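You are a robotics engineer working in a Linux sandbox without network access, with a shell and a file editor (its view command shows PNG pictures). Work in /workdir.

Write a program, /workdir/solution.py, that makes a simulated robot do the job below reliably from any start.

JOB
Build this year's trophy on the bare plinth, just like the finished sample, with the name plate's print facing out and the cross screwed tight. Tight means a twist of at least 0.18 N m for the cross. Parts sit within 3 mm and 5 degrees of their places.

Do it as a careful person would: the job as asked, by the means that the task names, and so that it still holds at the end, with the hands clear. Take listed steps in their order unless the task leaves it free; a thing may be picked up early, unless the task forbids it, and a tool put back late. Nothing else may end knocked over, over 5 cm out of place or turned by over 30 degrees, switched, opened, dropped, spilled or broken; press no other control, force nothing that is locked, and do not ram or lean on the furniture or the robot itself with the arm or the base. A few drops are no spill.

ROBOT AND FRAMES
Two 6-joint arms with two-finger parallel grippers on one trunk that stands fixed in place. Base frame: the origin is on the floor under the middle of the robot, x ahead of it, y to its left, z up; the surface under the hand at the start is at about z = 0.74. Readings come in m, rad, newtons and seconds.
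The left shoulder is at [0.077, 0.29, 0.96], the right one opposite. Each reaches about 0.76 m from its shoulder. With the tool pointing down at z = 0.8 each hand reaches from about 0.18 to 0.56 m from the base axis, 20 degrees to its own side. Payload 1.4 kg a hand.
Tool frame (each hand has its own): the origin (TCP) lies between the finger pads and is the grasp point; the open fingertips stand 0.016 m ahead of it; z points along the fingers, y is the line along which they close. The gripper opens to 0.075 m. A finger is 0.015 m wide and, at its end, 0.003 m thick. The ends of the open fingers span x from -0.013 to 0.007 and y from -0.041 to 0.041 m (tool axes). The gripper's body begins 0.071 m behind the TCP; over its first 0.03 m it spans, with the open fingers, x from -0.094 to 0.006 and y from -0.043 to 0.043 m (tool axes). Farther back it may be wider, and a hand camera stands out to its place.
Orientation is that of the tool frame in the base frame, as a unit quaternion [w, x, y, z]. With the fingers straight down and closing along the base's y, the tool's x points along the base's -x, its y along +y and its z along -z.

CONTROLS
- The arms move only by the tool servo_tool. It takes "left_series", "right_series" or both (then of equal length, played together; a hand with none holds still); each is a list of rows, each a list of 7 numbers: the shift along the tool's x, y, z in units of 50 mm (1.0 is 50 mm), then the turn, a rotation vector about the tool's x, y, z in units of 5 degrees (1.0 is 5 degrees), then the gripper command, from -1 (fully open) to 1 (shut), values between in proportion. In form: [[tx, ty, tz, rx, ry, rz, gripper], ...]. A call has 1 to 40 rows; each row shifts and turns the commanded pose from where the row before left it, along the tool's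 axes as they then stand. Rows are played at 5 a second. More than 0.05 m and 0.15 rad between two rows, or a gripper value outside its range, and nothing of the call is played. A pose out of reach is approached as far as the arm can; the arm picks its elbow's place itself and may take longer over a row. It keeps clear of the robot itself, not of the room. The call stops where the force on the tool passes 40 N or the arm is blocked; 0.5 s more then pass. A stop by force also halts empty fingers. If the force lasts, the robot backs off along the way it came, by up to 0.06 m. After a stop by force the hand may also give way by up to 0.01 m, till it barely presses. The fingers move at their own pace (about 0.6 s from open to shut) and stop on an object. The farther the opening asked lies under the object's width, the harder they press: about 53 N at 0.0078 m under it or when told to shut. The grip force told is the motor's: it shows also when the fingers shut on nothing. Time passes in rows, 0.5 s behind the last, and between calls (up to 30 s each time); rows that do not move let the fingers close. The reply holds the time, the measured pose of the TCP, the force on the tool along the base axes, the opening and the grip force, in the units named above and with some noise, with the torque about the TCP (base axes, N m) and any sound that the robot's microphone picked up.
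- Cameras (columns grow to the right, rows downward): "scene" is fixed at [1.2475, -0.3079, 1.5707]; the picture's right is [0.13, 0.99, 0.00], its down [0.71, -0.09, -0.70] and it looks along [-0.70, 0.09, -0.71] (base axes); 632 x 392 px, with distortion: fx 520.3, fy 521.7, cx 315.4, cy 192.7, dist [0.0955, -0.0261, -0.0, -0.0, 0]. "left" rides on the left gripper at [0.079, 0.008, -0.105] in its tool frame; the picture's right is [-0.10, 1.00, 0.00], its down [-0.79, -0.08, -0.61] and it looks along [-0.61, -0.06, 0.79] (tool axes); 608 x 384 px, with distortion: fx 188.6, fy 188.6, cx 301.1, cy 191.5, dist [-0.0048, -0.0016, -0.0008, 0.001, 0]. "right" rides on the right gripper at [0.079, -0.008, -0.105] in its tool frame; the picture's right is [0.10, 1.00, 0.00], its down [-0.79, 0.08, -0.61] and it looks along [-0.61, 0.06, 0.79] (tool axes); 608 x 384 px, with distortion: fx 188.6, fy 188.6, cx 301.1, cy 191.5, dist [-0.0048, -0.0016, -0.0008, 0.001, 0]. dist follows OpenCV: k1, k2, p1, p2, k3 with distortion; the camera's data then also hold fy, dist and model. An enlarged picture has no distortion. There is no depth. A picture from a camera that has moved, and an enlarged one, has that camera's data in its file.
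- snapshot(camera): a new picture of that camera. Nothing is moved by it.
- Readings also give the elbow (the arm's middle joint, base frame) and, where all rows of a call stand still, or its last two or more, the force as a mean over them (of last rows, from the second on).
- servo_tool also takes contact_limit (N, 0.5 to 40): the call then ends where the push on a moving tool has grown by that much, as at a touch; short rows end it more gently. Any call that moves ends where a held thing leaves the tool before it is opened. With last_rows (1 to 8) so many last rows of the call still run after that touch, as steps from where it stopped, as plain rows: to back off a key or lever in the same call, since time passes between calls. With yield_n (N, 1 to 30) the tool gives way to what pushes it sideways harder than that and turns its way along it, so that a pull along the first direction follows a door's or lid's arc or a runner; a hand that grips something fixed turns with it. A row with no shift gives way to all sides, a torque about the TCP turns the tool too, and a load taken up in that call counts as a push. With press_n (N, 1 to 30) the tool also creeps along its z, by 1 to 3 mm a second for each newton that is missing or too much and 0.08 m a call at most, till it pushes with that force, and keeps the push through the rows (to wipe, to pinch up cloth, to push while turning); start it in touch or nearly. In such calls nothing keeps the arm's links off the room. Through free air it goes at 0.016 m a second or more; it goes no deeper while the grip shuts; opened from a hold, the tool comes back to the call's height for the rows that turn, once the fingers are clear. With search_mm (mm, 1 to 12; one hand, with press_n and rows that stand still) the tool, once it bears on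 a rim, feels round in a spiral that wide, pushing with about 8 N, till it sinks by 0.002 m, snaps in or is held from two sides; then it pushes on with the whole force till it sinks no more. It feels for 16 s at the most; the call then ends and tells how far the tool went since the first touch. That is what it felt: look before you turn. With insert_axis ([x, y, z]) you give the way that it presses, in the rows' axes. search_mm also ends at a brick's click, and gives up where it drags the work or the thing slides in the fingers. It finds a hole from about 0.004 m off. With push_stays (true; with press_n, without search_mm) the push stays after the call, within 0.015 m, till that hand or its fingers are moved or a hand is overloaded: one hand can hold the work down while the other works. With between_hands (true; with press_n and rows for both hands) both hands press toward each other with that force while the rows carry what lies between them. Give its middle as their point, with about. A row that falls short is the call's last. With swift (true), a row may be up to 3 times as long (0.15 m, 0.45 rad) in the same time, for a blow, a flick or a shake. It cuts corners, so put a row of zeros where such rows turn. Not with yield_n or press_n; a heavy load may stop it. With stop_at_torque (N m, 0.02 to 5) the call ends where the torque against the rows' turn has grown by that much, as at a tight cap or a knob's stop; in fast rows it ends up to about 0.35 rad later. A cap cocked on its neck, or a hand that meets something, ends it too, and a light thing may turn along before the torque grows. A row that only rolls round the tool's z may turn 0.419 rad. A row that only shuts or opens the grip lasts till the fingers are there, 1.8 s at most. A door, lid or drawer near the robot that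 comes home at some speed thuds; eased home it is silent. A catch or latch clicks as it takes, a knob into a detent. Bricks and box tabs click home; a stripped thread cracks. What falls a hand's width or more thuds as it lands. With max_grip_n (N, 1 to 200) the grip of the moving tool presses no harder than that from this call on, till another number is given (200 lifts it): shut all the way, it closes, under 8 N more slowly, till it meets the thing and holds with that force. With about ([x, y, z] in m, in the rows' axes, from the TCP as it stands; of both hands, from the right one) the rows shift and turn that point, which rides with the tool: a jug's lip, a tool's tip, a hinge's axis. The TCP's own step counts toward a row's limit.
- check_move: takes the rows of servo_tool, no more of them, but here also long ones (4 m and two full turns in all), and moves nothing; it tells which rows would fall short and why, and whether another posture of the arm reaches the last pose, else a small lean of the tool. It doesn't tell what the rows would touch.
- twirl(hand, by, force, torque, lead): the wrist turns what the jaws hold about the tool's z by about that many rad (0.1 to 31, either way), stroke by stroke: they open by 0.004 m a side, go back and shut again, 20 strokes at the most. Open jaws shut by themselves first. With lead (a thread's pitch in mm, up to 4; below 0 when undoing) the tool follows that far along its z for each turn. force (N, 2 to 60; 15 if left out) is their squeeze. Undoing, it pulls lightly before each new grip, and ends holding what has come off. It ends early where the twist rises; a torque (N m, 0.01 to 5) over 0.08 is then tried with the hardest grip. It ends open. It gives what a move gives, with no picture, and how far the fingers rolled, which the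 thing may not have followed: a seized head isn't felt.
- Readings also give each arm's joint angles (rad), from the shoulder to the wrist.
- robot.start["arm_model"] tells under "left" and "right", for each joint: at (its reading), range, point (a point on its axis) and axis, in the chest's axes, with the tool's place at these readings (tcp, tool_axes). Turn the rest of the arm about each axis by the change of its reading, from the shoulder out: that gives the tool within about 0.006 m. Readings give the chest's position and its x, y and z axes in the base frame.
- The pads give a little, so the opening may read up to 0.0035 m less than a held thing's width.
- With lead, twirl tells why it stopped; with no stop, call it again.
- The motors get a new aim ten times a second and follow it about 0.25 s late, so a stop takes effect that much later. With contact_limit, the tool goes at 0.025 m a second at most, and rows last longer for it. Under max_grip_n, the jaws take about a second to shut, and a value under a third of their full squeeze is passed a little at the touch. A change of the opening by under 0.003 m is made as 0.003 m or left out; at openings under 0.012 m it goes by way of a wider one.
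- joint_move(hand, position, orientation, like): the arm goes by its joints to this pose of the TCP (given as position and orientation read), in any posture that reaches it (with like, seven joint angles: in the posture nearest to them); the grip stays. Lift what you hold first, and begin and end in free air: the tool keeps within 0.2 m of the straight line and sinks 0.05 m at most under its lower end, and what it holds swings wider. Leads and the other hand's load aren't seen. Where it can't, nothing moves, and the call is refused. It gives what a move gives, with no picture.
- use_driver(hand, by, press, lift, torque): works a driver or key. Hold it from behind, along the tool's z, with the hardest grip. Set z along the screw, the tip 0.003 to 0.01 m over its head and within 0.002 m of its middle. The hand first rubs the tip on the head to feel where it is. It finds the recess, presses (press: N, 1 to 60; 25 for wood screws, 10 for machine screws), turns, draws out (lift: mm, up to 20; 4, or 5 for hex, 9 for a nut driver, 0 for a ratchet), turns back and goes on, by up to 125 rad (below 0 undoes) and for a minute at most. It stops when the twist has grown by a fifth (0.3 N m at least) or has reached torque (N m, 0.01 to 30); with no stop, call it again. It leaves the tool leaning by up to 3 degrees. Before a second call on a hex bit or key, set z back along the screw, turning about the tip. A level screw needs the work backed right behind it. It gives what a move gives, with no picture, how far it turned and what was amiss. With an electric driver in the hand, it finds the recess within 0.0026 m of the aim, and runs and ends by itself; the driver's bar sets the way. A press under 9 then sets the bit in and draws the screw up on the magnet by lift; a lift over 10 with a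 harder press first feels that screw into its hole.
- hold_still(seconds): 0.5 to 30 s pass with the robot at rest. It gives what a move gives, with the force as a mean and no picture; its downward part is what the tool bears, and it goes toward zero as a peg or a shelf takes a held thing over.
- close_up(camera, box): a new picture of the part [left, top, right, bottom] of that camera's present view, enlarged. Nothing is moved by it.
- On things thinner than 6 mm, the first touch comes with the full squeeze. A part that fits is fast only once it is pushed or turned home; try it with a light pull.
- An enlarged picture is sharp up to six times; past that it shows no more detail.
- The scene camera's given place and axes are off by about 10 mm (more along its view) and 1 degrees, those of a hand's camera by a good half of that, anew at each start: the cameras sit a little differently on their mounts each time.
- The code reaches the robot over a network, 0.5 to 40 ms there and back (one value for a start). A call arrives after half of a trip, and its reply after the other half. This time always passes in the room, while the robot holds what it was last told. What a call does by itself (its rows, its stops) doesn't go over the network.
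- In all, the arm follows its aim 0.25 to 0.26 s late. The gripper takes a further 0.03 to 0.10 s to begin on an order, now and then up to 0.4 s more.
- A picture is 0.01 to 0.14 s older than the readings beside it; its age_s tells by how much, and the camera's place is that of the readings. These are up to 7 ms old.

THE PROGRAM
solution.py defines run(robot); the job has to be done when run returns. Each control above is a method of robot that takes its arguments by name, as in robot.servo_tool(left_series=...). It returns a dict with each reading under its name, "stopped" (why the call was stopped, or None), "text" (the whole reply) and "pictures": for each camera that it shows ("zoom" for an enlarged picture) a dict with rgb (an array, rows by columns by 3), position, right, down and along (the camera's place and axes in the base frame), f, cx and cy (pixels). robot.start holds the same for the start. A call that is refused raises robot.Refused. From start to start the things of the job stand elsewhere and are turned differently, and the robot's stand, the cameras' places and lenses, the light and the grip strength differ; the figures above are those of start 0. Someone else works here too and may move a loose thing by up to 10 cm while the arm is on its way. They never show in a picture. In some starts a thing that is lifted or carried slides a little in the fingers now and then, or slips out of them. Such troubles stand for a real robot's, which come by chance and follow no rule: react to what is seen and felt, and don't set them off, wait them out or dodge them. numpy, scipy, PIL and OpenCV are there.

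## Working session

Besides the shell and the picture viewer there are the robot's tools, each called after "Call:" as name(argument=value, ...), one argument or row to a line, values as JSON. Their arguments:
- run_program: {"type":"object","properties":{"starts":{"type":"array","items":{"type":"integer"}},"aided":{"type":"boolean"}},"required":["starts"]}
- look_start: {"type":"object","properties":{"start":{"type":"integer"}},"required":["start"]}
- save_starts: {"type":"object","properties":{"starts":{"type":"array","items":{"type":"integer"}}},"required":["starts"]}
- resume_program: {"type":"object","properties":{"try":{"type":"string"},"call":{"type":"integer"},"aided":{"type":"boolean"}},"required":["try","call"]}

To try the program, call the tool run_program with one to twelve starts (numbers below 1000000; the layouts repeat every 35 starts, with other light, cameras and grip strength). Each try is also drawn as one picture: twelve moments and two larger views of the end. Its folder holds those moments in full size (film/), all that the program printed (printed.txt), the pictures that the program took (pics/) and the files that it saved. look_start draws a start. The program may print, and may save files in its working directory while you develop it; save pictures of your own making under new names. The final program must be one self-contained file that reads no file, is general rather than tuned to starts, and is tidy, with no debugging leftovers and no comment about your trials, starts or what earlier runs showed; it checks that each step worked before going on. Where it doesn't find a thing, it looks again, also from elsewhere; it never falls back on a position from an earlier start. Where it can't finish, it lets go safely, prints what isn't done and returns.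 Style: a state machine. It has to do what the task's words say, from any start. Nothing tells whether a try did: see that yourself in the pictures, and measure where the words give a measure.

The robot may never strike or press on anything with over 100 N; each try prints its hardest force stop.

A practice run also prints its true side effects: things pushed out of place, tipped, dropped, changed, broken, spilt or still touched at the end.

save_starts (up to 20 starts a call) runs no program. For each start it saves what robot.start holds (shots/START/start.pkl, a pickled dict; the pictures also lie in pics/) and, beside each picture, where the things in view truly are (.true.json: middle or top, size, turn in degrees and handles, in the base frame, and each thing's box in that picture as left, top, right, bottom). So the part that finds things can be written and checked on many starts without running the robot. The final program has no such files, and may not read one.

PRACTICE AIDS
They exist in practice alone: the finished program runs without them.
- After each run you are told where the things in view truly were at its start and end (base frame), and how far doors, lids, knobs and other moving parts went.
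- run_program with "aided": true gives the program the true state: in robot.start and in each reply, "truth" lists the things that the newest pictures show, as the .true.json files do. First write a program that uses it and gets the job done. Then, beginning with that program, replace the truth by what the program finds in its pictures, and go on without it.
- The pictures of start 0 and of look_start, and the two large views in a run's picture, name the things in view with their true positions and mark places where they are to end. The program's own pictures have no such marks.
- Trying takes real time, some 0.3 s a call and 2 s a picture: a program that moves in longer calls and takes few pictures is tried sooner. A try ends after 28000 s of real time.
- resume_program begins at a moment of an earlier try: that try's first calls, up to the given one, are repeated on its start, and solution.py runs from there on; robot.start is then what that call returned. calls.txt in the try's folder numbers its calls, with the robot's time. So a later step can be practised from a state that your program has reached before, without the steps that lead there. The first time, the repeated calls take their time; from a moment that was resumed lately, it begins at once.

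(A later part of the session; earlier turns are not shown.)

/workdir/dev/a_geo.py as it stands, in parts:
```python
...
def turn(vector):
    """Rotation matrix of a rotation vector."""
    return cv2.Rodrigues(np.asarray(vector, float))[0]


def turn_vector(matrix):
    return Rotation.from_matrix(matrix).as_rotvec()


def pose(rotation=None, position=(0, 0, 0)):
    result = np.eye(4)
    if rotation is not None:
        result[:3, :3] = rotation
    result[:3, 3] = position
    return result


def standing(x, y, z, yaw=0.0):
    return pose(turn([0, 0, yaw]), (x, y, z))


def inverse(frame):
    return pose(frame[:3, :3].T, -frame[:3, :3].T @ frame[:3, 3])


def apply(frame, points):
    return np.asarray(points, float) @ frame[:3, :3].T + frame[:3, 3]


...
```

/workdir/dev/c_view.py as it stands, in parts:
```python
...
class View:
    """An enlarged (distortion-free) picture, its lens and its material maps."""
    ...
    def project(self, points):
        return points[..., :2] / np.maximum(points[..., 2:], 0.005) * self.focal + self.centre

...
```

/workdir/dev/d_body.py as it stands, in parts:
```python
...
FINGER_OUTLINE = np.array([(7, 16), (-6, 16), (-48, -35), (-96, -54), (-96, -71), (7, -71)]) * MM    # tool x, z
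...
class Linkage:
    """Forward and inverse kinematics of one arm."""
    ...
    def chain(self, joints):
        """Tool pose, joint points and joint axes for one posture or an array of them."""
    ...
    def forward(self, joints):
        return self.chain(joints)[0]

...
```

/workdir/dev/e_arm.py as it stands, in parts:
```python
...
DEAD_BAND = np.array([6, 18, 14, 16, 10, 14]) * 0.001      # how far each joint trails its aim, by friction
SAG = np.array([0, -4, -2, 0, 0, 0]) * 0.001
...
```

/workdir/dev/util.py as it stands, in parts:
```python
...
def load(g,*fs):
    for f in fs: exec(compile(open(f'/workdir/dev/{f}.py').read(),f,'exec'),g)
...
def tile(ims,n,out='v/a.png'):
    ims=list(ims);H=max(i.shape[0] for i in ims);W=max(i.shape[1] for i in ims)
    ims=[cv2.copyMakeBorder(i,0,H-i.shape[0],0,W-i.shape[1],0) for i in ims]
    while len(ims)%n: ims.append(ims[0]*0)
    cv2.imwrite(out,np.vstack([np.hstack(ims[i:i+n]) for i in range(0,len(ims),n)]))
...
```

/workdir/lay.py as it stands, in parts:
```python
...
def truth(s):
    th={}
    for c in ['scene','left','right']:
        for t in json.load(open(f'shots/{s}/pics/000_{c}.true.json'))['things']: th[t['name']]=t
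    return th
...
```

```bash
cd /workdir && cat dev/a_geo.py dev/b_shapes.py dev/c_view.py
```

```text
import numpy as np
import cv2
from scipy.optimize import least_squares
from scipy.spatial.transform import Rotation

MM = 0.001
DEG = np.pi / 180
UP = np.array([0.0, 0.0, 1.0])


# ---------------------------------------------------------------- geometry

def turn(vector):
    """Rotation matrix of a rotation vector."""
    return cv2.Rodrigues(np.asarray(vector, float))[0]


def turn_vector(matrix):
    return Rotation.from_matrix(matrix).as_rotvec()


def pose(rotation=None, position=(0, 0, 0)):
    result = np.eye(4)
    if rotation is not None:
        result[:3, :3] = rotation
    result[:3, 3] = position
    return result


def standing(x, y, z, yaw=0.0):
    return pose(turn([0, 0, yaw]), (x, y, z))


def inverse(frame):
    return pose(frame[:3, :3].T, -frame[:3, :3].T @ frame[:3, 3])


def apply(frame, points):
    return np.asarray(points, float) @ frame[:3, :3].T + frame[:3, 3]


def shifted(frame, shift):
    return pose(frame[:3, :3], frame[:3, 3] + shift)


def unit(vector):
    return np.asarray(vector, float) / np.linalg.norm(vector)


def wrap(angle):
    return (angle + np.pi) % (2 * np.pi) - np.pi


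def angle_between(a, b):
    return float(np.arccos(np.clip(unit(a) @ unit(b), -1, 1)))


def bearing(vector):
    return float(np.arctan2(vector[1], vector[0]))


def level(heading):
    return np.array([np.cos(heading), np.sin(heading), 0.0])


def leaning(heading, lean):
    """Tool axes with a level closing line and the fingers leaning from straight down toward the heading."""
    return turn([0, 0, heading]) @ turn([0, -lean, 0]) @ np.diag([-1.0, 1.0, -1.0])


def circle(radius, height, count=40):
    angles = np.arange(count) * 2 * np.pi / count
    return np.c_[radius * np.cos(angles), radius * np.sin(angles), np.full(count, height)]


def block(xs, ys, zs):
    return np.array([[x, y, z] for x in xs for y in ys for z in zs]) * MM


def lathe(profile):
    """Convex slices of a turned shape, from (radius, height) pairs in mm."""
    return [np.vstack([circle(*a), circle(*b)]) * MM for a, b in zip(profile, profile[1:]) if b[1] > a[1]]

PROFILES = {
    "round foot": [(29, 0), (29, 7), (26, 7), (26, 11), (17, 13), (6, 14)],
    "large ring": [(23, 0), (23, 7), (16, 9), (6, 10)],
    "cone": [(20, 0), (19.5, 5), (17.5, 10), (15.5, 15), (14, 20), (13.5, 26)],
    "medium ring": [(17, 0), (17, 7), (12, 9), (6, 10)],
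    "stem": [(13, 0), (12.5, 6), (11, 13), (9.8, 20), (9.2, 27), (9, 34)],
    "small ring": [(12, 0), (12, 7.5), (9, 9.2), (6, 10)],
    "collar": [(18, 0), (18, 8), (12, 11), (6, 13)],
    "neck": [(8.5, 0), (8.5, 15)],
    "crown": [(11, 0), (12, 6), (14.5, 12), (17, 18), (17.5, 24), (12, 28), (6, 31)],
}

# The plinth's frame: origin on its top face at the rod, x away from the slot.
PLINTH_HEIGHT, ROD_LENGTH, ROD_RADIUS, SLOT_X = 30 * MM, 169 * MM, 4 * MM, -60 * MM
PLINTH_BLOCK = [block((-73, 57), (-60, 60), (-29, 0))]
PLINTH_FACE = [block((-73, 57), (-60, 60), (-0.01, 0))]
SLOT_RIM = [block((-64.6, -55.4), (-38.3, 38.3), (0, 0.2))]
SLOT = [block((-62.1, -57.9), (-36, 36), (0.1, 0.2))]
ROD = lathe([(4, 0), (4, 163)])
ROD_TIP = lathe([(3.9, 163), (3.9, 166.5), (3.2, 169)])

# ---------------------------------------------------------------- pictures

class View:
    """An enlarged (distortion-free) picture, its lens and its material maps."""

    def __init__(self, picture, table_colour=None):
        self.rgb = picture["rgb"].astype(np.float32)
        self.height, self.width = self.rgb.shape[:2]
        self.focal = picture["f"]
        self.centre = np.array([picture["cx"], picture["cy"]])
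        logs = np.log(cv2.GaussianBlur(self.rgb, (0, 0), 0.9) + 6.0)
        green, blue, light = logs[..., 1] - logs[..., 0], logs[..., 2] - logs[..., 1], logs[..., 1]
        reddish = (green < -0.42) & (blue > -0.5) & (logs[..., 0] > 3.7)
        if reddish.mean() > 0.15 or table_colour is None:
            table_colour = [float(np.median(m[reddish])) for m in (green, blue, light)] if reddish.any() \
                else [-0.68, -0.12, 4.2]
        self.table_colour = table_colour
        green, blue, light = (m - c for m, c in zip((green, blue, light), table_colour))
        brass = ramp(-blue, 0.25, 0.55)
        grey = ramp(green, 0.17, 0.37) * (1 - brass)
        bright = ramp(light, 0.0, 0.3)
        self.maps = {"brass": brass, "grey": grey, "white": grey * bright,
                     "dark": np.maximum(grey * (1 - bright), ramp(-light, 0.45, 0.8)),
                     "table": (1 - brass) * (1 - grey)}

    def project(self, points):
        return points[..., :2] / np.maximum(points[..., 2:], 0.005) * self.focal + self.centre

    def ray(self, pixel):
        return np.r_[(np.asarray(pixel) - self.centre) / self.focal, 1.0]

    def contains(self, pixels, margin=0.0):
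        return np.all((pixels > margin) & (pixels < [self.width - 1 - margin, self.height - 1 - margin]), axis=-1)

    def across(self, image, pixels, normals, offsets):
        """Samples of an image along the normals through the pixels."""
        at = (pixels[:, None] + offsets[None, :, None] * normals[:, None]).astype(np.float32)
        return cv2.remap(image, at[..., 0], at[..., 1], cv2.INTER_LINEAR, borderMode=cv2.BORDER_REPLICATE)

    def material_edges(self, pixels, normals, material, reach):
        """Offsets at which a material ends along each normal, and how clearly it does."""
        band = int(np.clip(reach // 2, 2, 6))
        offsets = np.arange(-reach - band, reach + band) + 0.5
        sums = np.cumsum(np.pad(self.across(self.maps[material], pixels, normals, offsets), ((0, 0), (1, 0))), 1)
        step = (2 * sums[:, band:-band] - sums[:, :-2 * band] - sums[:, 2 * band:]) / band
        places = np.arange(-reach, reach + 1)
        best = np.argmax(step * (1 - 0.3 * np.abs(places) / reach), 1)
        return places[best].astype(float), step[np.arange(len(best)), best]

    def colour_edges(self, pixels, normals, reach):
        """Sub-pixel offsets of the strongest colour step along each normal, and its clarity."""
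        offsets = np.arange(-reach - 2, reach + 2.01, 0.5)
        colours = self.across(self.rgb, pixels, normals, offsets)
        smooth = (colours[:, :-2] + colours[:, 1:-1] + colours[:, 2:]) / 3
        step = np.linalg.norm(smooth[:, 4:] - smooth[:, :-4], axis=2)
        places = offsets[3:-3]
        best = 1 + np.argmax((step * (1 - 0.4 * np.abs(places) / reach))[:, 1:-1], 1)
        before, peak, after = (step[np.arange(len(best)), best + k] for k in (-1, 0, 1))
        fraction = np.clip((before - after) / np.minimum(2 * (before - 2 * peak + after), -1e-3), -1, 1)
        return places[best] + 0.5 * fraction, np.clip((peak - 4) / 16, 0, 1)


def ramp(values, low, high):
    return np.clip((values - low) / (high - low), 0, 1).astype(np.float32)


def hull_of(view, points):
    """Indices and pixels of the convex outline of camera-frame points, with its outward normals."""
    pixels = view.project(points)
    order = cv2.convexHull(pixels.astype(np.float32), returnPoints=False, clockwise=False).ravel()
    sides = np.roll(pixels[order], -1, 0) - pixels[order]
    lengths = np.maximum(np.linalg.norm(sides, axis=1), 1e-9)
    return order, pixels[order], np.c_[sides[:, 1], -sides[:, 0]] / lengths[:, None], lengths


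def within(hull, pixels, margin=0.0):
    _, corners, normals, _ = hull
    return np.all(pixels @ normals.T - np.sum(corners * normals, 1) < margin, axis=1)


def outline(view, pieces, frame, covers=(), spacing=3.0):
    """Points on the visible silhouette of a union of convex pieces (in their own frame) and their normals.

    frame takes the pieces into the camera's frame; covers are pieces that hide them, already in that frame.
    """
    placed = [apply(frame, piece) for piece in pieces]
    hulls = [hull_of(view, points) for points in placed]
    points, normals, owners = [], [], []
    for index, (piece, (order, _, outward, lengths)) in enumerate(zip(pieces, hulls)):
        ends = np.cumsum(lengths)
        at = np.arange(0.5, ends[-1], max(spacing, ends[-1] / 600))
        side = np.searchsorted(ends, at)
        share = (1 - (ends[side] - at) / lengths[side])[:, None]
        points.append(piece[order[side]] * (1 - share) + piece[np.roll(order, -1)[side]] * share)
        normals.append(outward[side])
        owners.append(np.full(len(at), index))
    points, normals, owners = np.vstack(points), np.vstack(normals), np.concatenate(owners)
    pixels = view.project(apply(frame, points))
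    keep = view.contains(pixels, 3)
    for index, hull in enumerate(hulls):
        keep &= (owners == index) | ~within(hull, pixels + 0.3 * normals)
    for cover in covers:
        keep &= ~within(hull_of(view, cover), pixels, 2 + view.focal * 0.004)
    return points[keep], normals[keep]


def silhouette(view, pieces, frame):
    mask = np.zeros((view.height, view.width), np.uint8)
    for piece in pieces:
        corners = np.clip(hull_of(view, apply(frame, piece))[1], -4000, 4000)
        cv2.fillConvexPoly(mask, np.round(corners * 8).astype(np.int32), 1, shift=3)
    return mask > 0


def sighted(view, features, frame, angle):
    """Swings a guessed pose about the camera, by at most an angle, to where its outline best meets its material."""
    reach = int(np.clip(angle * view.focal, 4, 400))
    step = max(1, reach // 40)
    shifts = np.arange(-(reach // step), reach // step + 1)
    total = np.zeros((len(shifts), len(shifts)))
    for pieces, material in features:
        small = cv2.resize(view.maps[material], None, fx=1 / step, fy=1 / step, interpolation=cv2.INTER_AREA)
        margin = len(shifts) // 2
        mask = np.zeros(np.array(small.shape) + 2 * margin, np.uint8)
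        for piece in pieces:
            corners = np.clip(hull_of(view, apply(frame, piece))[1] / step + margin, -4000, 4000)
            cv2.fillConvexPoly(mask, np.round(corners * 8).astype(np.int32), 1, shift=3)
        ring = np.ones((7, 7), np.uint8)
        inner, outer = mask - cv2.erode(mask, ring), cv2.dilate(mask, ring) - mask
        template = (inner / max(inner.sum(), 1) - outer / max(outer.sum(), 1)).astype(np.float32)
        total += cv2.matchTemplate(np.pad(small - 0.5, 2 * margin), template, cv2.TM_CCORR)
    total *= 1 - 0.25 * np.hypot(*np.meshgrid(shifts, shifts)) * step / reach
    row, column = np.unravel_index(np.argmax(total), total.shape)
    middle = np.clip(view.project(apply(frame, np.vstack(features[0][0]).mean(0))), 0, [view.width, view.height])
    before, after = unit(view.ray(middle)), unit(view.ray(middle + step * shifts[[column, row]]))
    return pose(turn(np.cross(before, after))) @ frame


class Fit:
    """A shape's pose in the camera's frame, fitted to the edges in one or more views from one place.

    features: (view, convex pieces, material or None, covers) for each outline that is to be matched.
    spread: how far the guess may be off, along and about the shape's own axes.
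    """

    def __init__(self, features, guess, spread, reaches=(24, 12, 6, -3, -2)):
        self.frame, self.support, self.error = guess, 0.0, np.inf
        self.covariance = np.diag(np.square(spread))
        change = np.zeros(6)
        for reach in reaches:
            matches = [self.match(*feature, reach) for feature in features]
            if sum(np.count_nonzero(match[-1] > 0.3) for match in matches) < 12:
                self.support = 0.0
                return
            for _ in range(4):
                slopes, misses, weights = (np.concatenate(part) for part in
                                           zip(*(self.linearise(*match) for match in matches)))
                scale = max(0.6, abs(reach) / 4)
                trust = weights / (1 + (misses / scale) ** 2) ** 2 / (2.5 * scale) ** 2
                information = (slopes.T * trust) @ slopes + np.diag(1 / np.square(spread))
                change += np.linalg.solve(information, (slopes.T * trust) @ misses - change / np.square(spread))
                self.frame = guess @ pose(turn(change[3:]), change[:3])
        self.covariance = np.linalg.inv(information)
        close = (np.abs(misses) < 1.2) & (weights > 0.3)
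        self.support = float(close.mean())
        self.error = float(np.sqrt(np.mean(misses[close] ** 2))) if close.any() else np.inf

    def match(self, view, pieces, material, covers, reach):
        """Positive reaches look for the end of the material, negative ones for the exact colour step."""
        points, normals = outline(view, pieces, self.frame, covers)
        pixels = view.project(apply(self.frame, points))
        if not len(points):
            offsets = weights = np.zeros(0)
        elif reach > 0 and material:
            offsets, weights = view.material_edges(pixels, normals, material, reach)
            weights = np.where(weights > 0.3, weights, 0.0)
        else:
            offsets, weights = view.colour_edges(pixels, normals, abs(reach))
        return view, points, normals, pixels + offsets[:, None] * normals, weights

    def linearise(self, view, points, normals, targets, weights):
        seen = apply(self.frame, points)
        depth = np.maximum(seen[:, 2:], 0.005)
        along = view.focal / depth * np.c_[normals, -np.sum(normals * seen[:, :2], 1) / depth[:, 0]]
        along = along @ self.frame[:3, :3]
        return np.c_[along, np.cross(points, along)], np.sum((targets - view.project(seen)) * normals, 1), weights
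```

```bash
cd /workdir && cat dev/d_body.py dev/e_arm.py dev/e4.py dev/util.py
```

```text
# ---------------------------------------------------------------- the arms' geometry

MOVING = [0, 1, 3, 4, 5, 6]                    # the third of the seven listed joints is rigid
STRAIGHT = np.array([0, 0, np.pi / 2, 0, np.pi / 2, 0])      # upper arm upright, forearm and tool ahead
WIDEST = 75 * MM
FINGER_OUTLINE = np.array([(7, 16), (-6, 16), (-48, -35), (-96, -54), (-96, -71), (7, -71)]) * MM    # tool x, z
FINGER_CORNER = np.array([7, 0, 16]) * MM      # the lowest point of a leaning finger


def spin(axis, angles):
    """Rotation matrices about one axis, for an array of angles."""
    skew = np.cross(np.eye(3), axis)
    return np.eye(3) + np.sin(angles)[..., None, None] * skew + (1 - np.cos(angles))[..., None, None] * (skew @ skew)


class Linkage:
    """Forward and inverse kinematics of one arm."""

    def __init__(self, model, chest):
        self.zero = np.array(model["at"])[MOVING]
        self.limits = np.array(model["range"])[MOVING]
        self.points = np.array(model["point"])[MOVING] + chest
        self.axes = np.array([unit(axis) for axis in np.array(model["axis"])[MOVING]])
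        self.tool = pose(Rotation.from_matrix(np.array(model["tool_axes"]).T).as_matrix(), model["tcp"] + chest)
        self.tool, self.points, self.axes = self.chain(STRAIGHT)
        self.zero = STRAIGHT
        self.base = self.points[0]
        self.wrist = np.array([self.points[4, 0], self.points[5, 1], self.points[5, 2]])
        self.wrist_in_tool = apply(inverse(self.tool), self.wrist)

    def chain(self, joints):
        """Tool pose, joint points and joint axes for one posture or an array of them."""
        joints = np.asarray(joints, float)
        rotation = np.broadcast_to(np.eye(3), joints.shape[:-1] + (3, 3))
        shift = np.zeros(joints.shape[:-1] + (3,))
        points, axes = [], []
        for index, (point, axis) in enumerate(zip(self.points, self.axes)):
            points.append(rotation @ point + shift)
            axes.append(rotation @ axis)
            rotation = rotation @ spin(axis, joints[..., index] - self.zero[index])
            shift = points[-1] - rotation @ point
        tool = np.zeros(joints.shape[:-1] + (4, 4))
        tool[..., :3, :] = rotation @ self.tool[:3]
        tool[..., :3, 3] += shift
        tool[..., 3, 3] = 1
        return tool, np.stack(points, -2), np.stack(axes, -2)

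    def forward(self, joints):
        return self.chain(joints)[0]

    def jacobian(self, joints, point=None):
        """Shift of a point of the hand (the TCP by default) and turn of the hand, per turn of each joint."""
        tool, points, axes = self.chain(joints)
        return np.vstack([np.cross(axes, (tool[:3, 3] if point is None else point) - points).T, axes.T])

    def backward(self, tools):
        """The elbow-up posture for one tool pose or an array of them; NaN where the arm is too short."""
        rotation = tools[..., :3, :3]
        wrist = rotation @ self.wrist_in_tool + tools[..., :3, 3] - self.base
        swing = np.arctan2(wrist[..., 1], wrist[..., 0])
        local = spin(UP, -swing) @ rotation
        yaw = np.arcsin(np.clip(local[..., 1, 2], -1, 1))
        pitch = np.arctan2(-local[..., 2, 2], local[..., 0, 2])
        roll = np.arctan2(-local[..., 1, 0], local[..., 1, 1])
        shoulder, upper, fore = (v[0] + 1j * v[2] for v in np.diff(self.points[:4], axis=0))
        target = (np.hypot(wrist[..., 0], wrist[..., 1]) + 1j * wrist[..., 2] - shoulder
                  - (self.wrist[0] - self.points[3, 0]) * np.exp(-1j * pitch))
        cosine = (np.abs(target) ** 2 + abs(upper) ** 2 - abs(fore) ** 2) / (2 * np.abs(target) * abs(upper))
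        rise = np.angle(target) + np.arccos(np.where(np.abs(cosine) < 0.995, cosine, np.nan))
        first = np.angle(upper) - rise
        second = np.angle(fore) - np.angle(target - abs(upper) * np.exp(1j * rise))
        turns = np.stack([swing, first, second - first, pitch - second, yaw, -roll], -1)
        return STRAIGHT + turns * np.sign(self.axes[np.arange(6), [2, 1, 1, 1, 2, 0]])

    def slack(self, joints):
        """How far a posture keeps from the joints' ends; negative if it is out of reach."""
        margins = np.minimum(joints - self.limits[:, 0], self.limits[:, 1] - joints) - [0, 0, 0, 0, 0.3, 0]
        return np.nan_to_num(margins.min(-1), nan=-1.0)


def hand_spheres(opening):
    """Spheres (tool x, y, z and radius) that fill the fingers, the gripper's body and its camera."""
    spheres = []
    for side in (-1, 1):
        for x, z in ((5, 14), (-4, 14), (4, 3), (-12, 3), (3, -12), (-22, -10), (0, -28), (-20, -28), (-36, -26),
                     (-3, -48), (-26, -48), (-52, -48), (-2, -64), (-30, -64), (-60, -64), (-86, -64)):
            radius = np.interp(z, (-64, 14), (11, 2))
            spheres.append((x, side * (opening / MM / 2 + np.interp(z, (-64, 14), (20, 2))), z, radius))
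    spheres += [(x, y, -79, 16) for x in (-8, -32, -58, -82) for y in (-30, 0, 30)]
    spheres += [(-44, 0, z, 32) for z in (-115, -145, -175)] + [(-82, 0, -103, 16)]
    spheres += [(x, 0, -124, 9) for x in (0, 15, 30, 45, 60)] + [(88, y, -124, 17) for y in (-7, 7)]
    return np.array(spheres) * MM


def arm_spheres(linkage, joints, opening, load=None):
    """Centres (one set for each posture) and radii of spheres that fill the hand, its load and the arm."""
    tool, points, axes = linkage.chain(np.atleast_2d(joints))
    local = hand_spheres(opening) if load is None else np.vstack([hand_spheres(opening), load])
    centres = [local[:, :3] @ tool[:, :3, :3].swapaxes(1, 2) + tool[:, None, :3, 3]]
    outward = axes[:, 4] * np.sign(linkage.axes[4, 2])
    centres.append(np.stack([points[:, 4] + 0.022 * outward, points[:, 3] + 0.02 * outward], 1))
    for start, end, shares in ((3, 2, (0.2, 0.4, 0.6, 0.8, 1.0)), (2, 1, (0.3, 0.55))):
        centres.append(np.stack([points[:, start] + s * (points[:, end] - points[:, start]) for s in shares], 1))
    return np.concatenate(centres, 1), np.r_[local[:, 3], 0.052, 0.056, np.full(7, 0.05)]


def prism(x, y, top, length=0.0, width=0.0, yaw=0.0, radius=0.0):
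    """An upright obstacle: a box, a cylinder or a box with round corners."""
    return np.array([x, y, top, length / 2, width / 2, yaw, radius])


def distances(prisms, centres):
    """Distance of each centre to the nearest prism."""
    x, y, top, half_length, half_width, yaw, radius = np.asarray(prisms).T
    dx, dy = centres[..., 0, None] - x, centres[..., 1, None] - y
    along = np.abs(dx * np.cos(yaw) + dy * np.sin(yaw)) - half_length
    across = np.abs(dy * np.cos(yaw) - dx * np.sin(yaw)) - half_width
    side = np.hypot(np.maximum(along, 0), np.maximum(across, 0)) + np.minimum(np.maximum(along, across), 0) - radius
    above = centres[..., 2, None] - top
    return (np.hypot(np.maximum(side, 0), np.maximum(above, 0)) + np.minimum(np.maximum(side, above), 0)).min(-1)


# ---------------------------------------------------------------- one arm

OWN_BODY = [prism(0.045, 0, 0.85, 0.255, 0.86), prism(-0.01, 0, 2.0, radius=0.04),
            prism(0.06, 0.3, 1.0, radius=0.05), prism(0.06, -0.3, 1.0, radius=0.05)]
DEAD_BAND = np.array([6, 18, 14, 16, 10, 14]) * 0.001      # how far each joint trails its aim, by friction
SAG = np.array([0, -4, -2, 0, 0, 0]) * 0.001


class Trouble(Exception):
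    """A step did not work; the state machine decides how to go on."""


def camera_pose(picture):
    axes = np.c_[picture["right"], picture["down"], picture["along"]]
    return pose(Rotation.from_matrix(axes).as_matrix(), picture["position"])


class Arm:
    """Moves one arm through postures and takes pictures with its camera."""

    def __init__(self, robot, side):
        start = robot.start
        self.robot, self.side = robot, side
        self.linkage = Linkage(start["arm_model"][side], np.array(start["chest position"]))
        self.read(start)
        self.aim = self.joints.copy()
        self.grip = -1.0
        self.load = None
        picture = start["pictures"][side]
        self.lens = picture["f"], np.array([picture["cx"], picture["cy"]]), np.array(picture["rgb"].shape[1::-1])
        self.mount = inverse(self.linkage.forward(self.joints)) @ camera_pose(picture)
        self.table_colour = None

    def read(self, reply):
        """Takes in a reply. The finely read TCP sharpens the coarsely read joint angles."""
        joints = np.array(reply[self.side + "_joint angles"])[MOVING]
        slopes = self.linkage.jacobian(joints)[:3]
        miss = reply[self.side + "_position"] - self.linkage.forward(joints)[:3, 3]
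        self.joints = joints + slopes.T @ np.linalg.solve(slopes @ slopes.T + 0.01 * np.eye(3), miss)
        self.opening = reply[self.side + "_gripper_width"]
        self.force = np.array(reply[self.side + "_contact_force"])
        self.reply = reply

    @property
    def tool(self):
        return self.linkage.forward(self.joints)

    @property
    def camera(self):
        return self.tool @ self.mount

    def posture(self, tools):
        return self.linkage.backward(tools)

    def play(self, postures, **options):
        """Plays one row for each posture. Returns why the robot stopped short, or None."""
        for first in range(0, len(postures), 40):
            batch = np.array(postures[first:first + 40])
            tools = self.linkage.forward(np.vstack([self.aim, batch]))
            steps = [inverse(a) @ b for a, b in zip(tools, tools[1:])]
            rows = [[*(step[:3, 3] / 0.05), *(turn_vector(step[:3, :3]) / (5 * DEG)), self.grip] for step in steps]
            reply = self.robot.servo_tool(**{self.side + "_series": np.array(rows).tolist()}, **options)
            self.read(reply)
            self.aim = batch[-1]
            if reply["stopped"] or "commanded pose is now" in reply["text"]:
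                self.aim = self.joints.copy()
                return reply["stopped"] or "short"
        return None

    def paced(self, postures, stride):
        """Rows along a chain of postures, at most a stride apart, starting and ending gently."""
        corners = np.vstack([self.aim, postures])
        fine = np.vstack([np.linspace(a, b, 12, endpoint=False) for a, b in zip(corners, corners[1:])] + [corners[-1]])
        tools = self.linkage.forward(fine)
        shifts = np.linalg.norm(np.diff(tools[:, :3, 3], axis=0), axis=1)
        turns = np.linalg.norm(np.diff(tools[:, :3, :3], axis=0), axis=(1, 2)) / np.sqrt(2)
        cost = np.r_[0, np.cumsum(np.max([shifts / stride, turns / min(0.13, 5 * stride),
                                          np.abs(np.diff(fine, axis=0)).max(1) / 0.16], 0) + 1e-9)]
        count = int(np.ceil(cost[-1]))
        weights = np.ones(count) if count < 4 else np.r_[0.5, np.ones(count - 1), 0.6, 0.3]
        marks = np.cumsum(weights) / weights.sum() * cost[-1]
        return np.stack([np.interp(marks, cost, fine[:, k]) for k in range(6)], 1)

    def move(self, postures, stride=0.03, **options):
        return self.play(self.paced(np.atleast_2d(postures), stride), **options)

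    def set_opening(self, opening, **options):
        self.grip = float(np.clip(1 - 2 * opening / WIDEST, -1, 1))
        self.play([self.aim] * 3, **options)

    def clearance(self, postures, obstacles, opening=None):
        """Least distance of arm, hand and load to the obstacles, for each posture."""
        centres, radii = arm_spheres(self.linkage, postures, self.opening if opening is None else opening, self.load)
        others = OWN_BODY[:2] + [min(OWN_BODY[2:], key=lambda body: body[1] * self.linkage.base[1])]
        gaps = distances(list(obstacles) + others, centres) - radii
        gaps[:, :-7] = np.minimum(gaps[:, :-7], distances(OWN_BODY[2:], centres[:, :-7]) - radii[:-7])
        return gaps.min(1)

    def route(self, goal, obstacles, margin=0.03):
        """Postures that lead to the goal well clear of the obstacles; the margin is less only near both ends."""
        start = self.aim
        ends = self.linkage.forward(np.array([start, goal]))[:, :3, 3]
        at_ends = self.clearance([start, goal], obstacles)

        def passable(a, b):
            line = np.linspace(a, b, 3 + int(np.abs(a - b).max() / 0.04))
            away = np.linalg.norm(self.linkage.forward(line)[:, None, :3, 3] - ends, axis=2)
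            needed = np.minimum(margin, (at_ends - 0.003 + 0.15 * away).min(1))
            return np.all(self.clearance(line, obstacles) > needed)

        def raised(joints, by):
            return np.maximum(joints - [0, by, 0, 0, 0, 0], self.linkage.limits[:, 0] + 0.05)

        def lifted(joints, by):
            above = self.linkage.backward(shifted(self.linkage.forward(joints), by * UP))
            return above if self.linkage.slack(above) > 0.03 else raised(joints, 2 * by)

        if passable(start, goal):
            return [goal]
        exits, entries = ([end] + [lifted(end, by) for by in (0.06, 0.13, 0.22)] + [raised(end, by) for by in (0.5, 0.8)]
                          for end in (start, goal))
        random = np.random.default_rng(0)
        for attempt in range(12):
            exits = [q for q in exits if self.linkage.slack(q) > 0.02 and passable(start, q)] + [start]
            entries = [q for q in entries if self.linkage.slack(q) > 0.02 and passable(q, goal)] + [goal]
            pairs = sorted(((a, b) for a in exits for b in entries),
                           key=lambda pair: np.linalg.norm(np.diff([start, *pair, goal], axis=0), axis=1).sum())
            for a, b in pairs[:60]:
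                if passable(a, b):
                    return [a, b, goal]
            exits, entries = ([raised(end, 0.4) + random.normal(0, 0.3, 6) for _ in range(10)] for end in (start, goal))
        raise Trouble("no clear way for the %s arm" % self.side)

    def look(self, points, border=1.25, most=6.0):
        """An enlarged view of the given points of the camera's frame."""
        box = zoom_box(self.lens, points, border, most)
        picture = self.robot.close_up(camera=self.side, box=box)["pictures"]["zoom"]
        view = View(picture, self.table_colour)
        self.table_colour = view.table_colour
        view.picture = picture
        return view


def zoom_box(lens, points, border, most):
    focal, centre, size = lens
    pixels = np.atleast_2d(points)[:, :2] / np.maximum(np.atleast_2d(points)[:, 2:], 0.01) * focal + centre
    low, high = np.clip(pixels.min(0), 0, size), np.clip(pixels.max(0), 0, size)
    half = size / 2 * np.clip(border * np.max((high - low) / size), 1 / most, 0.98)
    middle = np.clip((low + high) / 2, half, size - half)
    return np.r_[middle - half, middle + half].tolist()

import pickle
def obstacles(T):
    O=[prism(.55,0,.74,1.2,1.6)]
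    for n,t in T.items():
        x,y,z=t['centre'];s=t['size'];yaw=t['yaw']*DEG
        if n in('bare plinth','finished trophy'):
            O+=[prism(x,y,.77 if n[0]=='b' else .8,s[0],s[1],yaw),prism(x+.01*np.cos(yaw+np.pi/2),y+.01*np.sin(yaw+np.pi/2),t['foot_top_z'][1],radius=.004 if n[0]=='b' else .025)]
        elif n=='cross': O.append(prism(x,y,.76,radius=.022))
        elif n in PROFILES: O.append(prism(x,y,t['foot_top_z'][1],radius=s[0]/2))
        else: O.append(prism(x,y,t['foot_top_z'][1],s[0],s[1],yaw))
    return O
def parkq(A):
    sg=np.sign(A.linkage.base[1])
    return A.posture(pose(leaning(sg*.7,.3),(0.26,sg*.47,0.98)))
def visible(A,q,P):
    tool=A.linkage.forward(q);C=tool@A.mount;c=apply(inverse(C),P)
    if c[:,2].min()<.05: return False
    u=c[:,:2]/c[:,2:]*A.lens[0]+A.lens[1]
    if np.any(u<12) or np.any(u>A.lens[2]-12): return False
    S=hand_spheres(.075)[:-7];sc=apply(inverse(A.mount),S[:,:3])
    d=c/np.linalg.norm(c,axis=1)[:,None]
    dist=np.linalg.norm(np.cross(d[:,None],sc[None]),axis=2)
    return (dist>S[:,3]+.005).all()
def run(robot):
    As=[Arm(robot,h) for h in('left','right')];T={t['name']:t for t in robot.start['truth']};O=obstacles(T);out=[]
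    rs=np.random.RandomState(int(abs(As[0].joints[0])*1e4))
    def go(A,q):
        st=A.move(A.route(q,O))
        A.play([A.aim]*2)
        if st or 'short' in A.reply['text']: print(st,A.reply['text'][:300])
    def shot(A,n,P,**k):
        v=A.look(apply(inverse(A.camera),P),**k);out.append(dict(n=n,side=A.side,q=A.joints,aim=A.aim,w=A.opening,pic=v.picture,mount=A.mount))
    for A in As: go(A,parkq(A))
    pc=np.array(T['bare plinth']['centre']);PL=block((-65,0,65),(-60,0,60),(0,30))+[pc[0],pc[1],.74]
    for A in As:
        b=A.linkage.base
        for w in (.075,.05,.03,.012,.075):
            A.set_opening(w);A.play([A.aim]*2)
            shot(A,'fingers',apply(A.tool,block((7,),(-45,45),(16,-30))))
        n=0
        while n<26:
            if n<18: p=np.array([rs.uniform(.2,.65),rs.uniform(-.15,.5)*np.sign(b[1]),rs.uniform(.8,1.08)]);h=bearing(p-b)+rs.uniform(-1.6,1.6);l=rs.uniform(-.1,1.6)
            else: p=np.array([pc[0]+.01,pc[1],.985])+rs.randn(3)*.01;h=bearing(p-b)+rs.uniform(-.4,.4);l=rs.uniform(.4,.8)
            q=A.posture(pose(leaning(h,l),p))
            if A.linkage.slack(q)<.1 or A.clearance(q,O)[0]<(.035 if n<18 else .02) or not visible(A,q,PL[[8,9]] if n>=18 else PL): continue
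            go(A,q);shot(A,'plinth',PL,border=1.3);n+=1
            if n>18 and n%2: shot(A,'tip',np.array([[pc[0]+.01,pc[1],.93]]))
        for n,t in T.items():
            c=np.array(t['centre'])
            if n in('plate holder','sample sign','bare plinth','finished trophy') or c[1]*b[1]<0: continue
            r=max(t['size'])/2;P=c+np.vstack([np.eye(3),-np.eye(3)])*r
            for el in((.15,.4),(.4,.7),(.8,1.2)):
                for k in range(4000):
                    p=c+rs.uniform(-.07,.07,3)+[0,0,.07];q=A.posture(pose(leaning(bearing(p-b)+rs.uniform(-1,1),rs.uniform(0,.9)),p))
                    if A.linkage.slack(q)<.1: continue
                    d=(A.linkage.forward(q)@A.mount)[:3,3]-c
                    if el[0]<np.arcsin(unit(d)[2])<el[1] and np.linalg.norm(d)<.2 and A.clearance(q,O)[0]>.025 and visible(A,q,P):
                        go(A,q);shot(A,n,P,border=1.5);break
        go(A,parkq(A))
    pickle.dump((out,T,robot.start),open('shots.pkl','wb'))
import sys,pickle,time,glob; sys.path[:0]=['/workdir','/workdir/dev']
def load(g,*fs):
    for f in fs: exec(compile(open(f'/workdir/dev/{f}.py').read(),f,'exec'),g)
import numpy as np, cv2
np.set_printoptions(precision=4,suppress=True,linewidth=200)
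def tile(ims,n,out='v/a.png'):
    ims=list(ims);H=max(i.shape[0] for i in ims);W=max(i.shape[1] for i in ims)
    ims=[cv2.copyMakeBorder(i,0,H-i.shape[0],0,W-i.shape[1],0) for i in ims]
    while len(ims)%n: ims.append(ims[0]*0)
    cv2.imwrite(out,np.vstack([np.hstack(ims[i:i+n]) for i in range(0,len(ims),n)]))
def crop(rgb,u,size=380,label='',flip=True,pad=10,centre=None,r=None):
    c=(u.min(0)+u.max(0))/2 if centre is None else np.array(centre); r=r or np.abs(u-c).max()+pad; s=size/2/r*(-1 if flip else 1)
    im=cv2.warpAffine(np.ascontiguousarray(rgb[:,:,::-1]).astype(np.uint8),np.array([[s,0,size/2-s*c[0]],[0,s,size/2-s*c[1]]]),(size,size),flags=cv2.INTER_CUBIC)
    for a in size/2+s*(u-c): cv2.circle(im,(int(a[0]*8),int(a[1]*8)),5,(0,255,0),-1,cv2.LINE_AA,3)
    cv2.putText(im,label,(4,14),0,.45,(0,255,255));return im
```

View /workdir/start0/pics/000_scene.png

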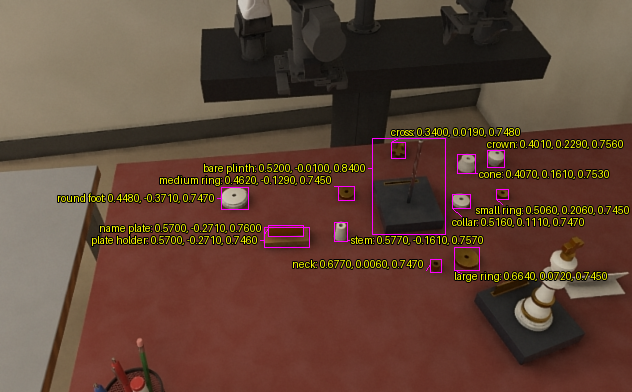

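```bash
cd /workdir && cat dev/t10.py; cat lay.py; python3 -c "
from lay import *
import json
for t in truth(0).values() if isinstance(truth(0),dict) else truth(0): print(json.dumps(t))
"
```

```text
from util import *
load(globals(),'a_geo','b_shapes','c_view','d_body','e_arm')
res=[];ims=[]
for r in sorted(glob.glob('runs/008*')):
    out,T,st=pickle.load(open(r+'/shots.pkl','rb'))
    c=T['bare plinth']['centre'];W=standing(c[0]+.008,c[1],.77)
    for i,o in enumerate(out):
        if o['n']!='plinth': continue
        v=View(o['pic']);G=inverse(camera_pose(o['pic']))@W
        G=sighted(v,[(PLINTH_BLOCK,'dark'),(SLOT_RIM,'brass')],G,.12)
        sp=[.02,.02,.02,.06,.06,.06]
        F=Fit([(v,PLINTH_BLOCK,'dark',()),(v,SLOT_RIM,'brass',())],G,sp,(30,15,8))
        rod=[apply(F.frame,ROD[0])]
        fine=[(v,PLINTH_FACE,None,rod),(v,SLOT_RIM,'brass',rod),(v,SLOT,None,rod)]
        F=Fit(fine[:2],F.frame,sp,(10,5,-3))
        fine+=[(v,ROD+ROD_TIP,None,())]
        F=Fit(fine,F.frame,sp,(-4,-3,-2))
        if i+1<len(out) and out[i+1]['n']=='tip':
            t=View(out[i+1]['pic']);F0=F
            F=Fit(fine+[(t,ROD+ROD_TIP,None,())],F.frame,sp,(-6,-3,-2))
            u=t.project(apply(F.frame,outline(t,ROD+ROD_TIP,F.frame)[0]))
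            ims.append(crop(t.rgb,u,230,'%.2f'%F.support,centre=t.project(apply(F.frame,[0,0,.163])),r=60))
            print('tip shift',(inverse(F0.frame)@F.frame@[0,0,.169,1])[:3]/MM-[0,0,169],np.sqrt(np.diag(F.covariance))/MM)
        res.append(dict(run=r,side=o['side'],q=o['q'],aim=o['aim'],G=F.frame,cov=F.covariance,sup=F.support,W=W,mount=o['mount'],model=st['arm_model'],chest=st['chest position']))
print(np.round([x['sup'] for x in res],2))
pickle.dump(res,open('v/cal.pkl','wb'));tile(ims,8)
import json,pickle,sys,numpy as np
def truth(s):
    th={}
    for c in ['scene','left','right']:
        for t in json.load(open(f'shots/{s}/pics/000_{c}.true.json'))['things']: th[t['name']]=t
    return th
def start(s): return pickle.load(open(f'shots/{s}/start.pkl','rb'))
if __name__=='__main__':
  for s in range(35):
    th=truth(s); d=start(s); p=d['pictures']['scene']
    g=lambda n:(th[n]['centre'][:2],th[n]['yaw']) if n in th else None
    P=[t for n,t in th.items() if n not in('bare plinth','finished trophy','sample sign','plate holder')]
    far=max(min(np.hypot(t['centre'][0]-.06,t['centre'][1]-y) for y in(.3,-.3)) for t in P)
    near=min(min(np.hypot(t['centre'][0]-.06,t['centre'][1]-y) for y in(.3,-.3)) for t in P)
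    md=min(np.hypot(a['centre'][0]-b['centre'][0],a['centre'][1]-b['centre'][1]) for a in P for b in P if a is not b)
    print(s,len(P),'pl',g('bare plinth'),'np',g('name plate'),'cr',g('cross'),th['cross']['tilt'],'tr',g('finished trophy'),'far %.2f near %.2f md %.3f'%(far,near,md),'tilts',{t['tilt'] for t in P},'z',th['round foot']['foot_top_z'][0],np.round(p['position'],1),p['f'])
{"name": "round foot", "centre": [0.448, -0.371, 0.747], "size": [0.058, 0.055, 0.014], "yaw": 161.0, "tilt": 0, "foot_top_z": [0.74, 0.754], "box": [187, 133, 222, 164]}
{"name": "large ring", "centre": [0.664, 0.072, 0.745], "size": [0.046, 0.044, 0.01], "yaw": 93.0, "tilt": 0, "foot_top_z": [0.74, 0.75]}
{"name": "cone", "centre": [0.407, 0.161, 0.753], "size": [0.04, 0.038, 0.026], "yaw": 31.0, "tilt": 0, "foot_top_z": [0.74, 0.766], "box": [476, 135, 509, 157]}
{"name": "medium ring", "centre": [0.462, -0.129, 0.745], "size": [0.034, 0.032, 0.01], "yaw": 49.0, "tilt": 0, "foot_top_z": [0.74, 0.75], "box": [325, 154, 344, 172]}
{"name": "stem", "centre": [0.577, -0.161, 0.757], "size": [0.026, 0.025, 0.034], "yaw": 103.0, "tilt": 0, "foot_top_z": [0.74, 0.774], "box": [305, 201, 316, 219]}
{"name": "small ring", "centre": [0.506, 0.206, 0.745], "size": [0.024, 0.023, 0.01], "yaw": 122.0, "tilt": 0, "foot_top_z": [0.74, 0.75], "box": [472, 184, 486, 195]}
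{"name": "collar", "centre": [0.516, 0.111, 0.747], "size": [0.036, 0.034, 0.013], "yaw": -33.0, "tilt": 0, "foot_top_z": [0.74, 0.753], "box": [427, 184, 446, 199]}
{"name": "neck", "centre": [0.677, 0.006, 0.747], "size": [0.017, 0.016, 0.015], "yaw": 152.0, "tilt": 0, "foot_top_z": [0.74, 0.755]}
{"name": "crown", "centre": [0.401, 0.229, 0.756], "size": [0.035, 0.033, 0.031], "yaw": -101.0, "tilt": 0, "foot_top_z": [0.74, 0.771], "box": [514, 139, 546, 158]}
{"name": "name plate", "centre": [0.57, -0.271, 0.76], "size": [0.07, 0.003, 0.034], "yaw": -93.0, "tilt": 0, "foot_top_z": [0.743, 0.777], "box": [256, 203, 278, 214]}
{"name": "cross", "centre": [0.34, 0.019, 0.748], "size": [0.03, 0.018, 0.04], "yaw": 64.0, "tilt": 98, "foot_top_z": [0.736, 0.759], "box": [424, 87, 455, 115]}
{"name": "plate holder", "centre": [0.57, -0.271, 0.746], "size": [0.09, 0.036, 0.012], "yaw": -93.0, "tilt": 0, "foot_top_z": [0.74, 0.752], "box": [258, 194, 284, 212]}
{"name": "bare plinth", "centre": [0.52, -0.01, 0.84], "size": [0.12, 0.13, 0.2], "yaw": -90.0, "tilt": 0, "foot_top_z": [0.74, 0.939], "box": [349, 161, 430, 227]}
```

```bash
cd /workdir && cat > dev/t11.py <<'EOF'
from util import *
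load(globals(),'a_geo','b_shapes','c_view','d_body','e_arm')
res=pickle.load(open('v/cal.pkl','rb'))
def feats(L,q):
    tool,pts,ax=L.chain(q)
    # gravity torque on each joint of point masses: forearm, wrist, hand
    coms=[(1,(pts[1]+pts[2])/2,1.2),(2,(pts[2]+pts[3])/2,.9),(3,(pts[3]+pts[4])/2,.4),(4,L.forward(q)[:3,3]*0+apply(tool,[-.044,0,-.18]),.4),(5,apply(tool,[-.035,0,-.09]),.7)]
    tau=np.zeros(6)
    for k,c,m in coms:
        for j in range(k+1): tau[j]+=np.cross(c-pts[j],[0,0,-9.81*m])@ax[j]
    return tau
for run in sorted({x['run'] for x in res}):
  for side in('left','right'):
    X=[x for x in res if x['run']==run and x['side']==side and x['sup']>.8]
    L=Linkage(X[0]['model'][side],np.array(X[0]['chest']))
    tau=np.array([feats(L,x['q']) for x in X]);dirn=np.array([np.clip((x['aim']-x['q']-SAG)/DEAD_BAND*2,-1,1) for x in X])
    def resid(p,mode,raw=False):
        R=[];M=pose(turn(p[3:6]),p[:3])
        for x,t,d in zip(X,tau,dirn):
            q=x['q']+p[6:12]
            if 'f' in mode:q=q+p[12:18]*t
            if 'b' in mode:q=q+p[18:24]*np.tanh(t/.03)
            if 'd' in mode:q=q+p[24:30]*d
            C=L.forward(q)@x['mount']@M
            W=x['W']@standing(p[30],p[31],p[32],p[33])
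            E=inverse(x['G'])@inverse(C)@W
            e=np.r_[E[:3,3],turn_vector(E[:3,:3])]
            cov=x['cov']+np.diag([.0002]*3+[.001]*3)**2
            R.append(e if raw else np.linalg.solve(np.linalg.cholesky(cov),e))
        if raw: return np.array(R)
        return np.r_[np.concatenate(R),p[:3]/.01,p[3:6]/.02,p[6:12]/.05,p[12:18]/.05,p[18:30]/.02,p[30:33]/.0007,p[33]/.005]
    print(run,side,len(X),'raw',np.std(resid(np.zeros(34),'',True),0)*1e3, 'tau sd',tau.std(0),'mean',tau.mean(0))
    for mode in('','f','b','d','fb','fd','fbd'):
        s=least_squares(resid,np.zeros(34),args=(mode,),loss='soft_l1');p=s.x*1e3
        print('  %-4s cost %.0f'%(mode,s.cost),np.round(np.std(resid(s.x,mode,True),0)*1e3,1))
        if mode in('fbd',): 
            for n,a in zip(('mount','off','flex','back','dir','W'),np.split(p,[6,12,18,24,30])): print('       ',n,np.round(a,1))
EOF
python3 dev/t11.py
```

```text
runs/008_start12 left 18 raw [ 6.3786  9.6541  5.9772 10.5519 10.6121  6.6971] tau sd [0.     2.8678 0.1345 0.1219 0.0909 0.0006] mean [ 0.      6.3533  5.2776  0.5129  0.0183 -0.    ]
       cost 262 [1.  1.3 1.8 8.9 6.3 3. ]
  f    cost 237 [1.1 1.3 1.7 8.1 6.7 2.9]
  b    cost 261 [1.  1.2 1.8 8.9 6.2 3. ]
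  d    cost 205 [0.7 0.6 1.5 7.7 5.9 2.4]
  fb   cost 236 [1.1 1.3 1.7 8.2 6.8 2.9]
  fd   cost 189 [0.9 0.8 1.3 7.5 6.1 2.5]
  fbd  cost 176 [0.8 0.6 1.3 7.1 6.4 2.1]
        mount [  4.7   9.5  -2.4 -14.    7.2  10.9]
        off [  8.7   4.7   7.1  -6.2  13.2 -46.5]
        flex [  0.    0.1  -2.7  -3.3 -30.1   1. ]
        back [ 0.   3.7  1.1 -1.   3.4  5.6]
        dir [-3.8 -1.  -0.7 -0.8 -1.9 -1. ]
        W [ 0.7 -0.1  1.5 -6.7]
runs/008_start12 right 12 raw [ 8.4767 12.0439 10.9338 30.2471  4.7716  2.3766] tau sd [0.     1.1423 0.3874 0.2801 0.1399 0.0008] mean [0.     7.62   5.0782 0.5062 0.1453 0.0001]
       cost 149 [1.  1.2 1.2 2.2 2.8 2.5]
  f    cost 134 [0.9 1.3 1.2 2.1 1.6 2. ]
  b    cost 137 [1.1 1.4 1.1 2.2 1.6 2. ]
  d    cost 83 [0.3 0.9 0.7 2.  2.8 2.4]
  fb   cost 129 [1.  1.3 1.2 2.2 1.3 1.8]
  fd   cost 66 [0.2 0.7 0.5 1.8 2.  1.6]
  fbd  cost 62 [0.2 0.7 0.5 1.4 1.8 1.4]
        mount [ 6.8 -1.9 -4.   3.2 -2.5 -4.1]
        off [-15.1  -1.7  -7.   91.6 -14.8   6.5]
        flex [ 0.   0.8  0.1 10.7  5.1  3.3]
        back [-0.  -0.3 -1.1  1.8  2.5 36.6]
        dir [-3.9 -2.2 -0.7 -0.3 -0.7 -1.5]
        W [-14.2  -0.6   0.8 -15.9]
runs/008_start15 left 22 raw [ 4.9449  7.5342  9.9442 16.182  18.1722  5.3439] tau sd [0.     2.0375 0.2117 0.1698 0.093  0.0005] mean [ 0.      6.3582  5.2241  0.4721  0.0667 -0.0001]
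       cost 258 [0.8 0.9 1.3 5.7 7.9 3.3]
  f    cost 244 [0.8 0.9 1.2 5.6 7.4 3.4]
  b    cost 251 [0.8 0.9 1.2 5.6 7.6 3.3]
  d    cost 198 [0.4 0.5 1.3 5.3 8.  2.6]
  fb   cost 235 [0.9 0.9 1.1 5.2 7.5 3.3]
  fd   cost 191 [0.5 0.5 1.3 5.1 7.7 2.6]
  fbd  cost 179 [0.6 0.6 1.2 5.  8.1 2.2]
        mount [-0.4 -0.8  0.1 -0.4  3.6  4.1]
        off [ 24.9  -3.  -15.5 -36.7  47.5  -5.2]
        flex [ -0.    0.5   0.9   5.6 -24.3  -1. ]
        back [-0.  -0.5 -2.4  8.3  3.4 -5.7]
        dir [-2.5 -0.6  0.2  0.1 -0.7 -1. ]
        W [  5.3  -0.3   2.9 -14. ]
runs/008_start15 right 23 raw [7.9404 4.112  4.5834 9.8857 9.9617 6.7081] tau sd [0.     2.8807 0.3203 0.2651 0.1223 0.0007] mean [ 0.      7.0978  5.0794  0.4408  0.0818 -0.0001]
       cost 378 [1.1 1.3 1.2 5.  3.9 4.1]
  f    cost 359 [1.  1.2 1.3 5.2 3.1 4.1]
  b    cost 356 [1.  1.1 1.3 4.5 3.3 4.2]
  d    cost 254 [0.6 0.8 1.  5.2 4.  2. ]
  fb   cost 338 [0.9 1.2 1.4 4.7 2.4 4.2]
  fd   cost 237 [0.5 0.7 1.1 4.2 3.2 1.9]
  fbd  cost 212 [0.3 0.7 1.  4.  2.7 1.9]
        mount [ 1.8  2.1 -0.3 -1.4 -7.1  0.3]
        off [  1.4   1.9 -13.8  -5.3  -1.1  42.8]
        flex [ 0.   0.5  1.1  5.8  0.8 -1.7]
        back [ -0.    0.3  -2.1   3.8   2.2 -10.2]
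        dir [-2.9 -1.8  0.1  0.6 -1.2 -0.9]
        W [ 0.9  2.6  0.6 -1.3]
runs/008_start3 left 14 raw [ 7.7103  6.4007  5.8684 12.2119 13.105   7.8756] tau sd [0.     3.1405 0.3727 0.2238 0.1074 0.0005] mean [ 0.      7.827   5.0888  0.5157  0.0471 -0.0002]
       cost 198 [0.7 1.4 1.5 5.1 4.8 2.2]
  f    cost 185 [0.8 1.  1.8 4.4 3.3 2. ]
  b    cost 190 [0.8 1.  1.6 5.  4.3 1.8]
  d    cost 149 [0.5 0.9 1.5 6.3 5.7 1.8]
  fb   cost 172 [0.8 0.8 1.6 4.3 3.7 1.8]
  fd   cost 139 [0.4 0.7 1.8 4.5 3.7 1.8]
  fbd  cost 131 [0.5 0.6 1.8 4.4 3.5 1.5]
        mount [  2.8   6.9 -10.5 -16.9   4.3  -4.7]
        off [ 16.7  -7.1  30.9 -40.3  30.6  38.1]
        flex [  0.    1.   -4.1   2.  -15.9  -1.5]
        back [-0.  -1.1  4.3  8.7  2.8 -8.6]
        dir [-3.3 -1.9 -1.2  0.9 -1.6 -0.9]
        W [ 0.3 -0.1 -0.2 -7.6]
runs/008_start3 right 22 raw [3.6823 3.8299 4.658  6.0164 8.7405 6.8006] tau sd [0.     2.2228 0.2282 0.2002 0.1022 0.0005] mean [0.     6.1406 5.1526 0.3946 0.0364 0.0001]
       cost 361 [ 4.2  3.   3.8  9.2 10.6  7. ]
  f    cost 329 [ 4.4  2.6  3.7  8.4 11.   7.3]
  b    cost 360 [ 4.2  3.   3.8  9.1 10.5  7.1]
  d    cost 288 [ 4.3  2.4  3.9  9.1 10.   7.3]
  fb   cost 328 [ 4.4  2.6  3.6  8.5 11.   7.3]
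  fd   cost 271 [ 4.3  2.2  3.8  8.7 10.1  7.6]
  fbd  cost 269 [ 4.4  2.2  3.8  8.7 10.1  7.8]
        mount [  6.3   4.6 -10.8  -8.   -7.4  -7.7]
        off [-1.4 -8.  13.2 -0.4 -5.4  8. ]
        flex [  0.    1.2  -4.   -0.9 -11.8  -3.4]
        back [  0.   -1.3   2.1   0.3  -0.2 -41.5]
        dir [-3.1 -1.5 -0.7 -0.1 -2.5 -1.2]
        W [-0.   0.2  6.2 -5.1]
```

```bash
cd /workdir && cat > dev/t12.py <<'EOF'
from util import *
load(globals(),'a_geo','b_shapes','c_view','d_body','e_arm')
ims=[]
for r in sorted(glob.glob('runs/008*')):
    out,T,st=pickle.load(open(r+'/shots.pkl','rb'))
    F=[o for o in out if o['n']=='fingers']
    for o in (F[0],F[2],F[8]):
        v=View(o['pic']);im=np.clip(255*(v.rgb[::-1,::-1,::-1]/255)**.6,0,255).astype(np.uint8).copy()
        for s in(-1,1):
            P=np.array([[x,s*o['w']/2,z] for x,z in FINGER_OUTLINE[[2,1,0,5]]])
            u=v.project(apply(inverse(o['mount']),P));u=[v.width-1,v.height-1]-u
            cv2.polylines(im,[(u*8).astype(np.int32)],False,(0,255,0),1,cv2.LINE_AA,3)
        ims.append(im);print(o['side'],o['w'],v.focal)
tile(ims,3)
EOF
python3 dev/t12.py
```

```text
left 0.075 563.1
left 0.0299 563.1
right 0.0121 559.1
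left 0.075 561.0
left 0.03 561.0
right 0.012 561.7
left 0.075 563.5
left 0.03 563.5
right 0.012 563.9
```

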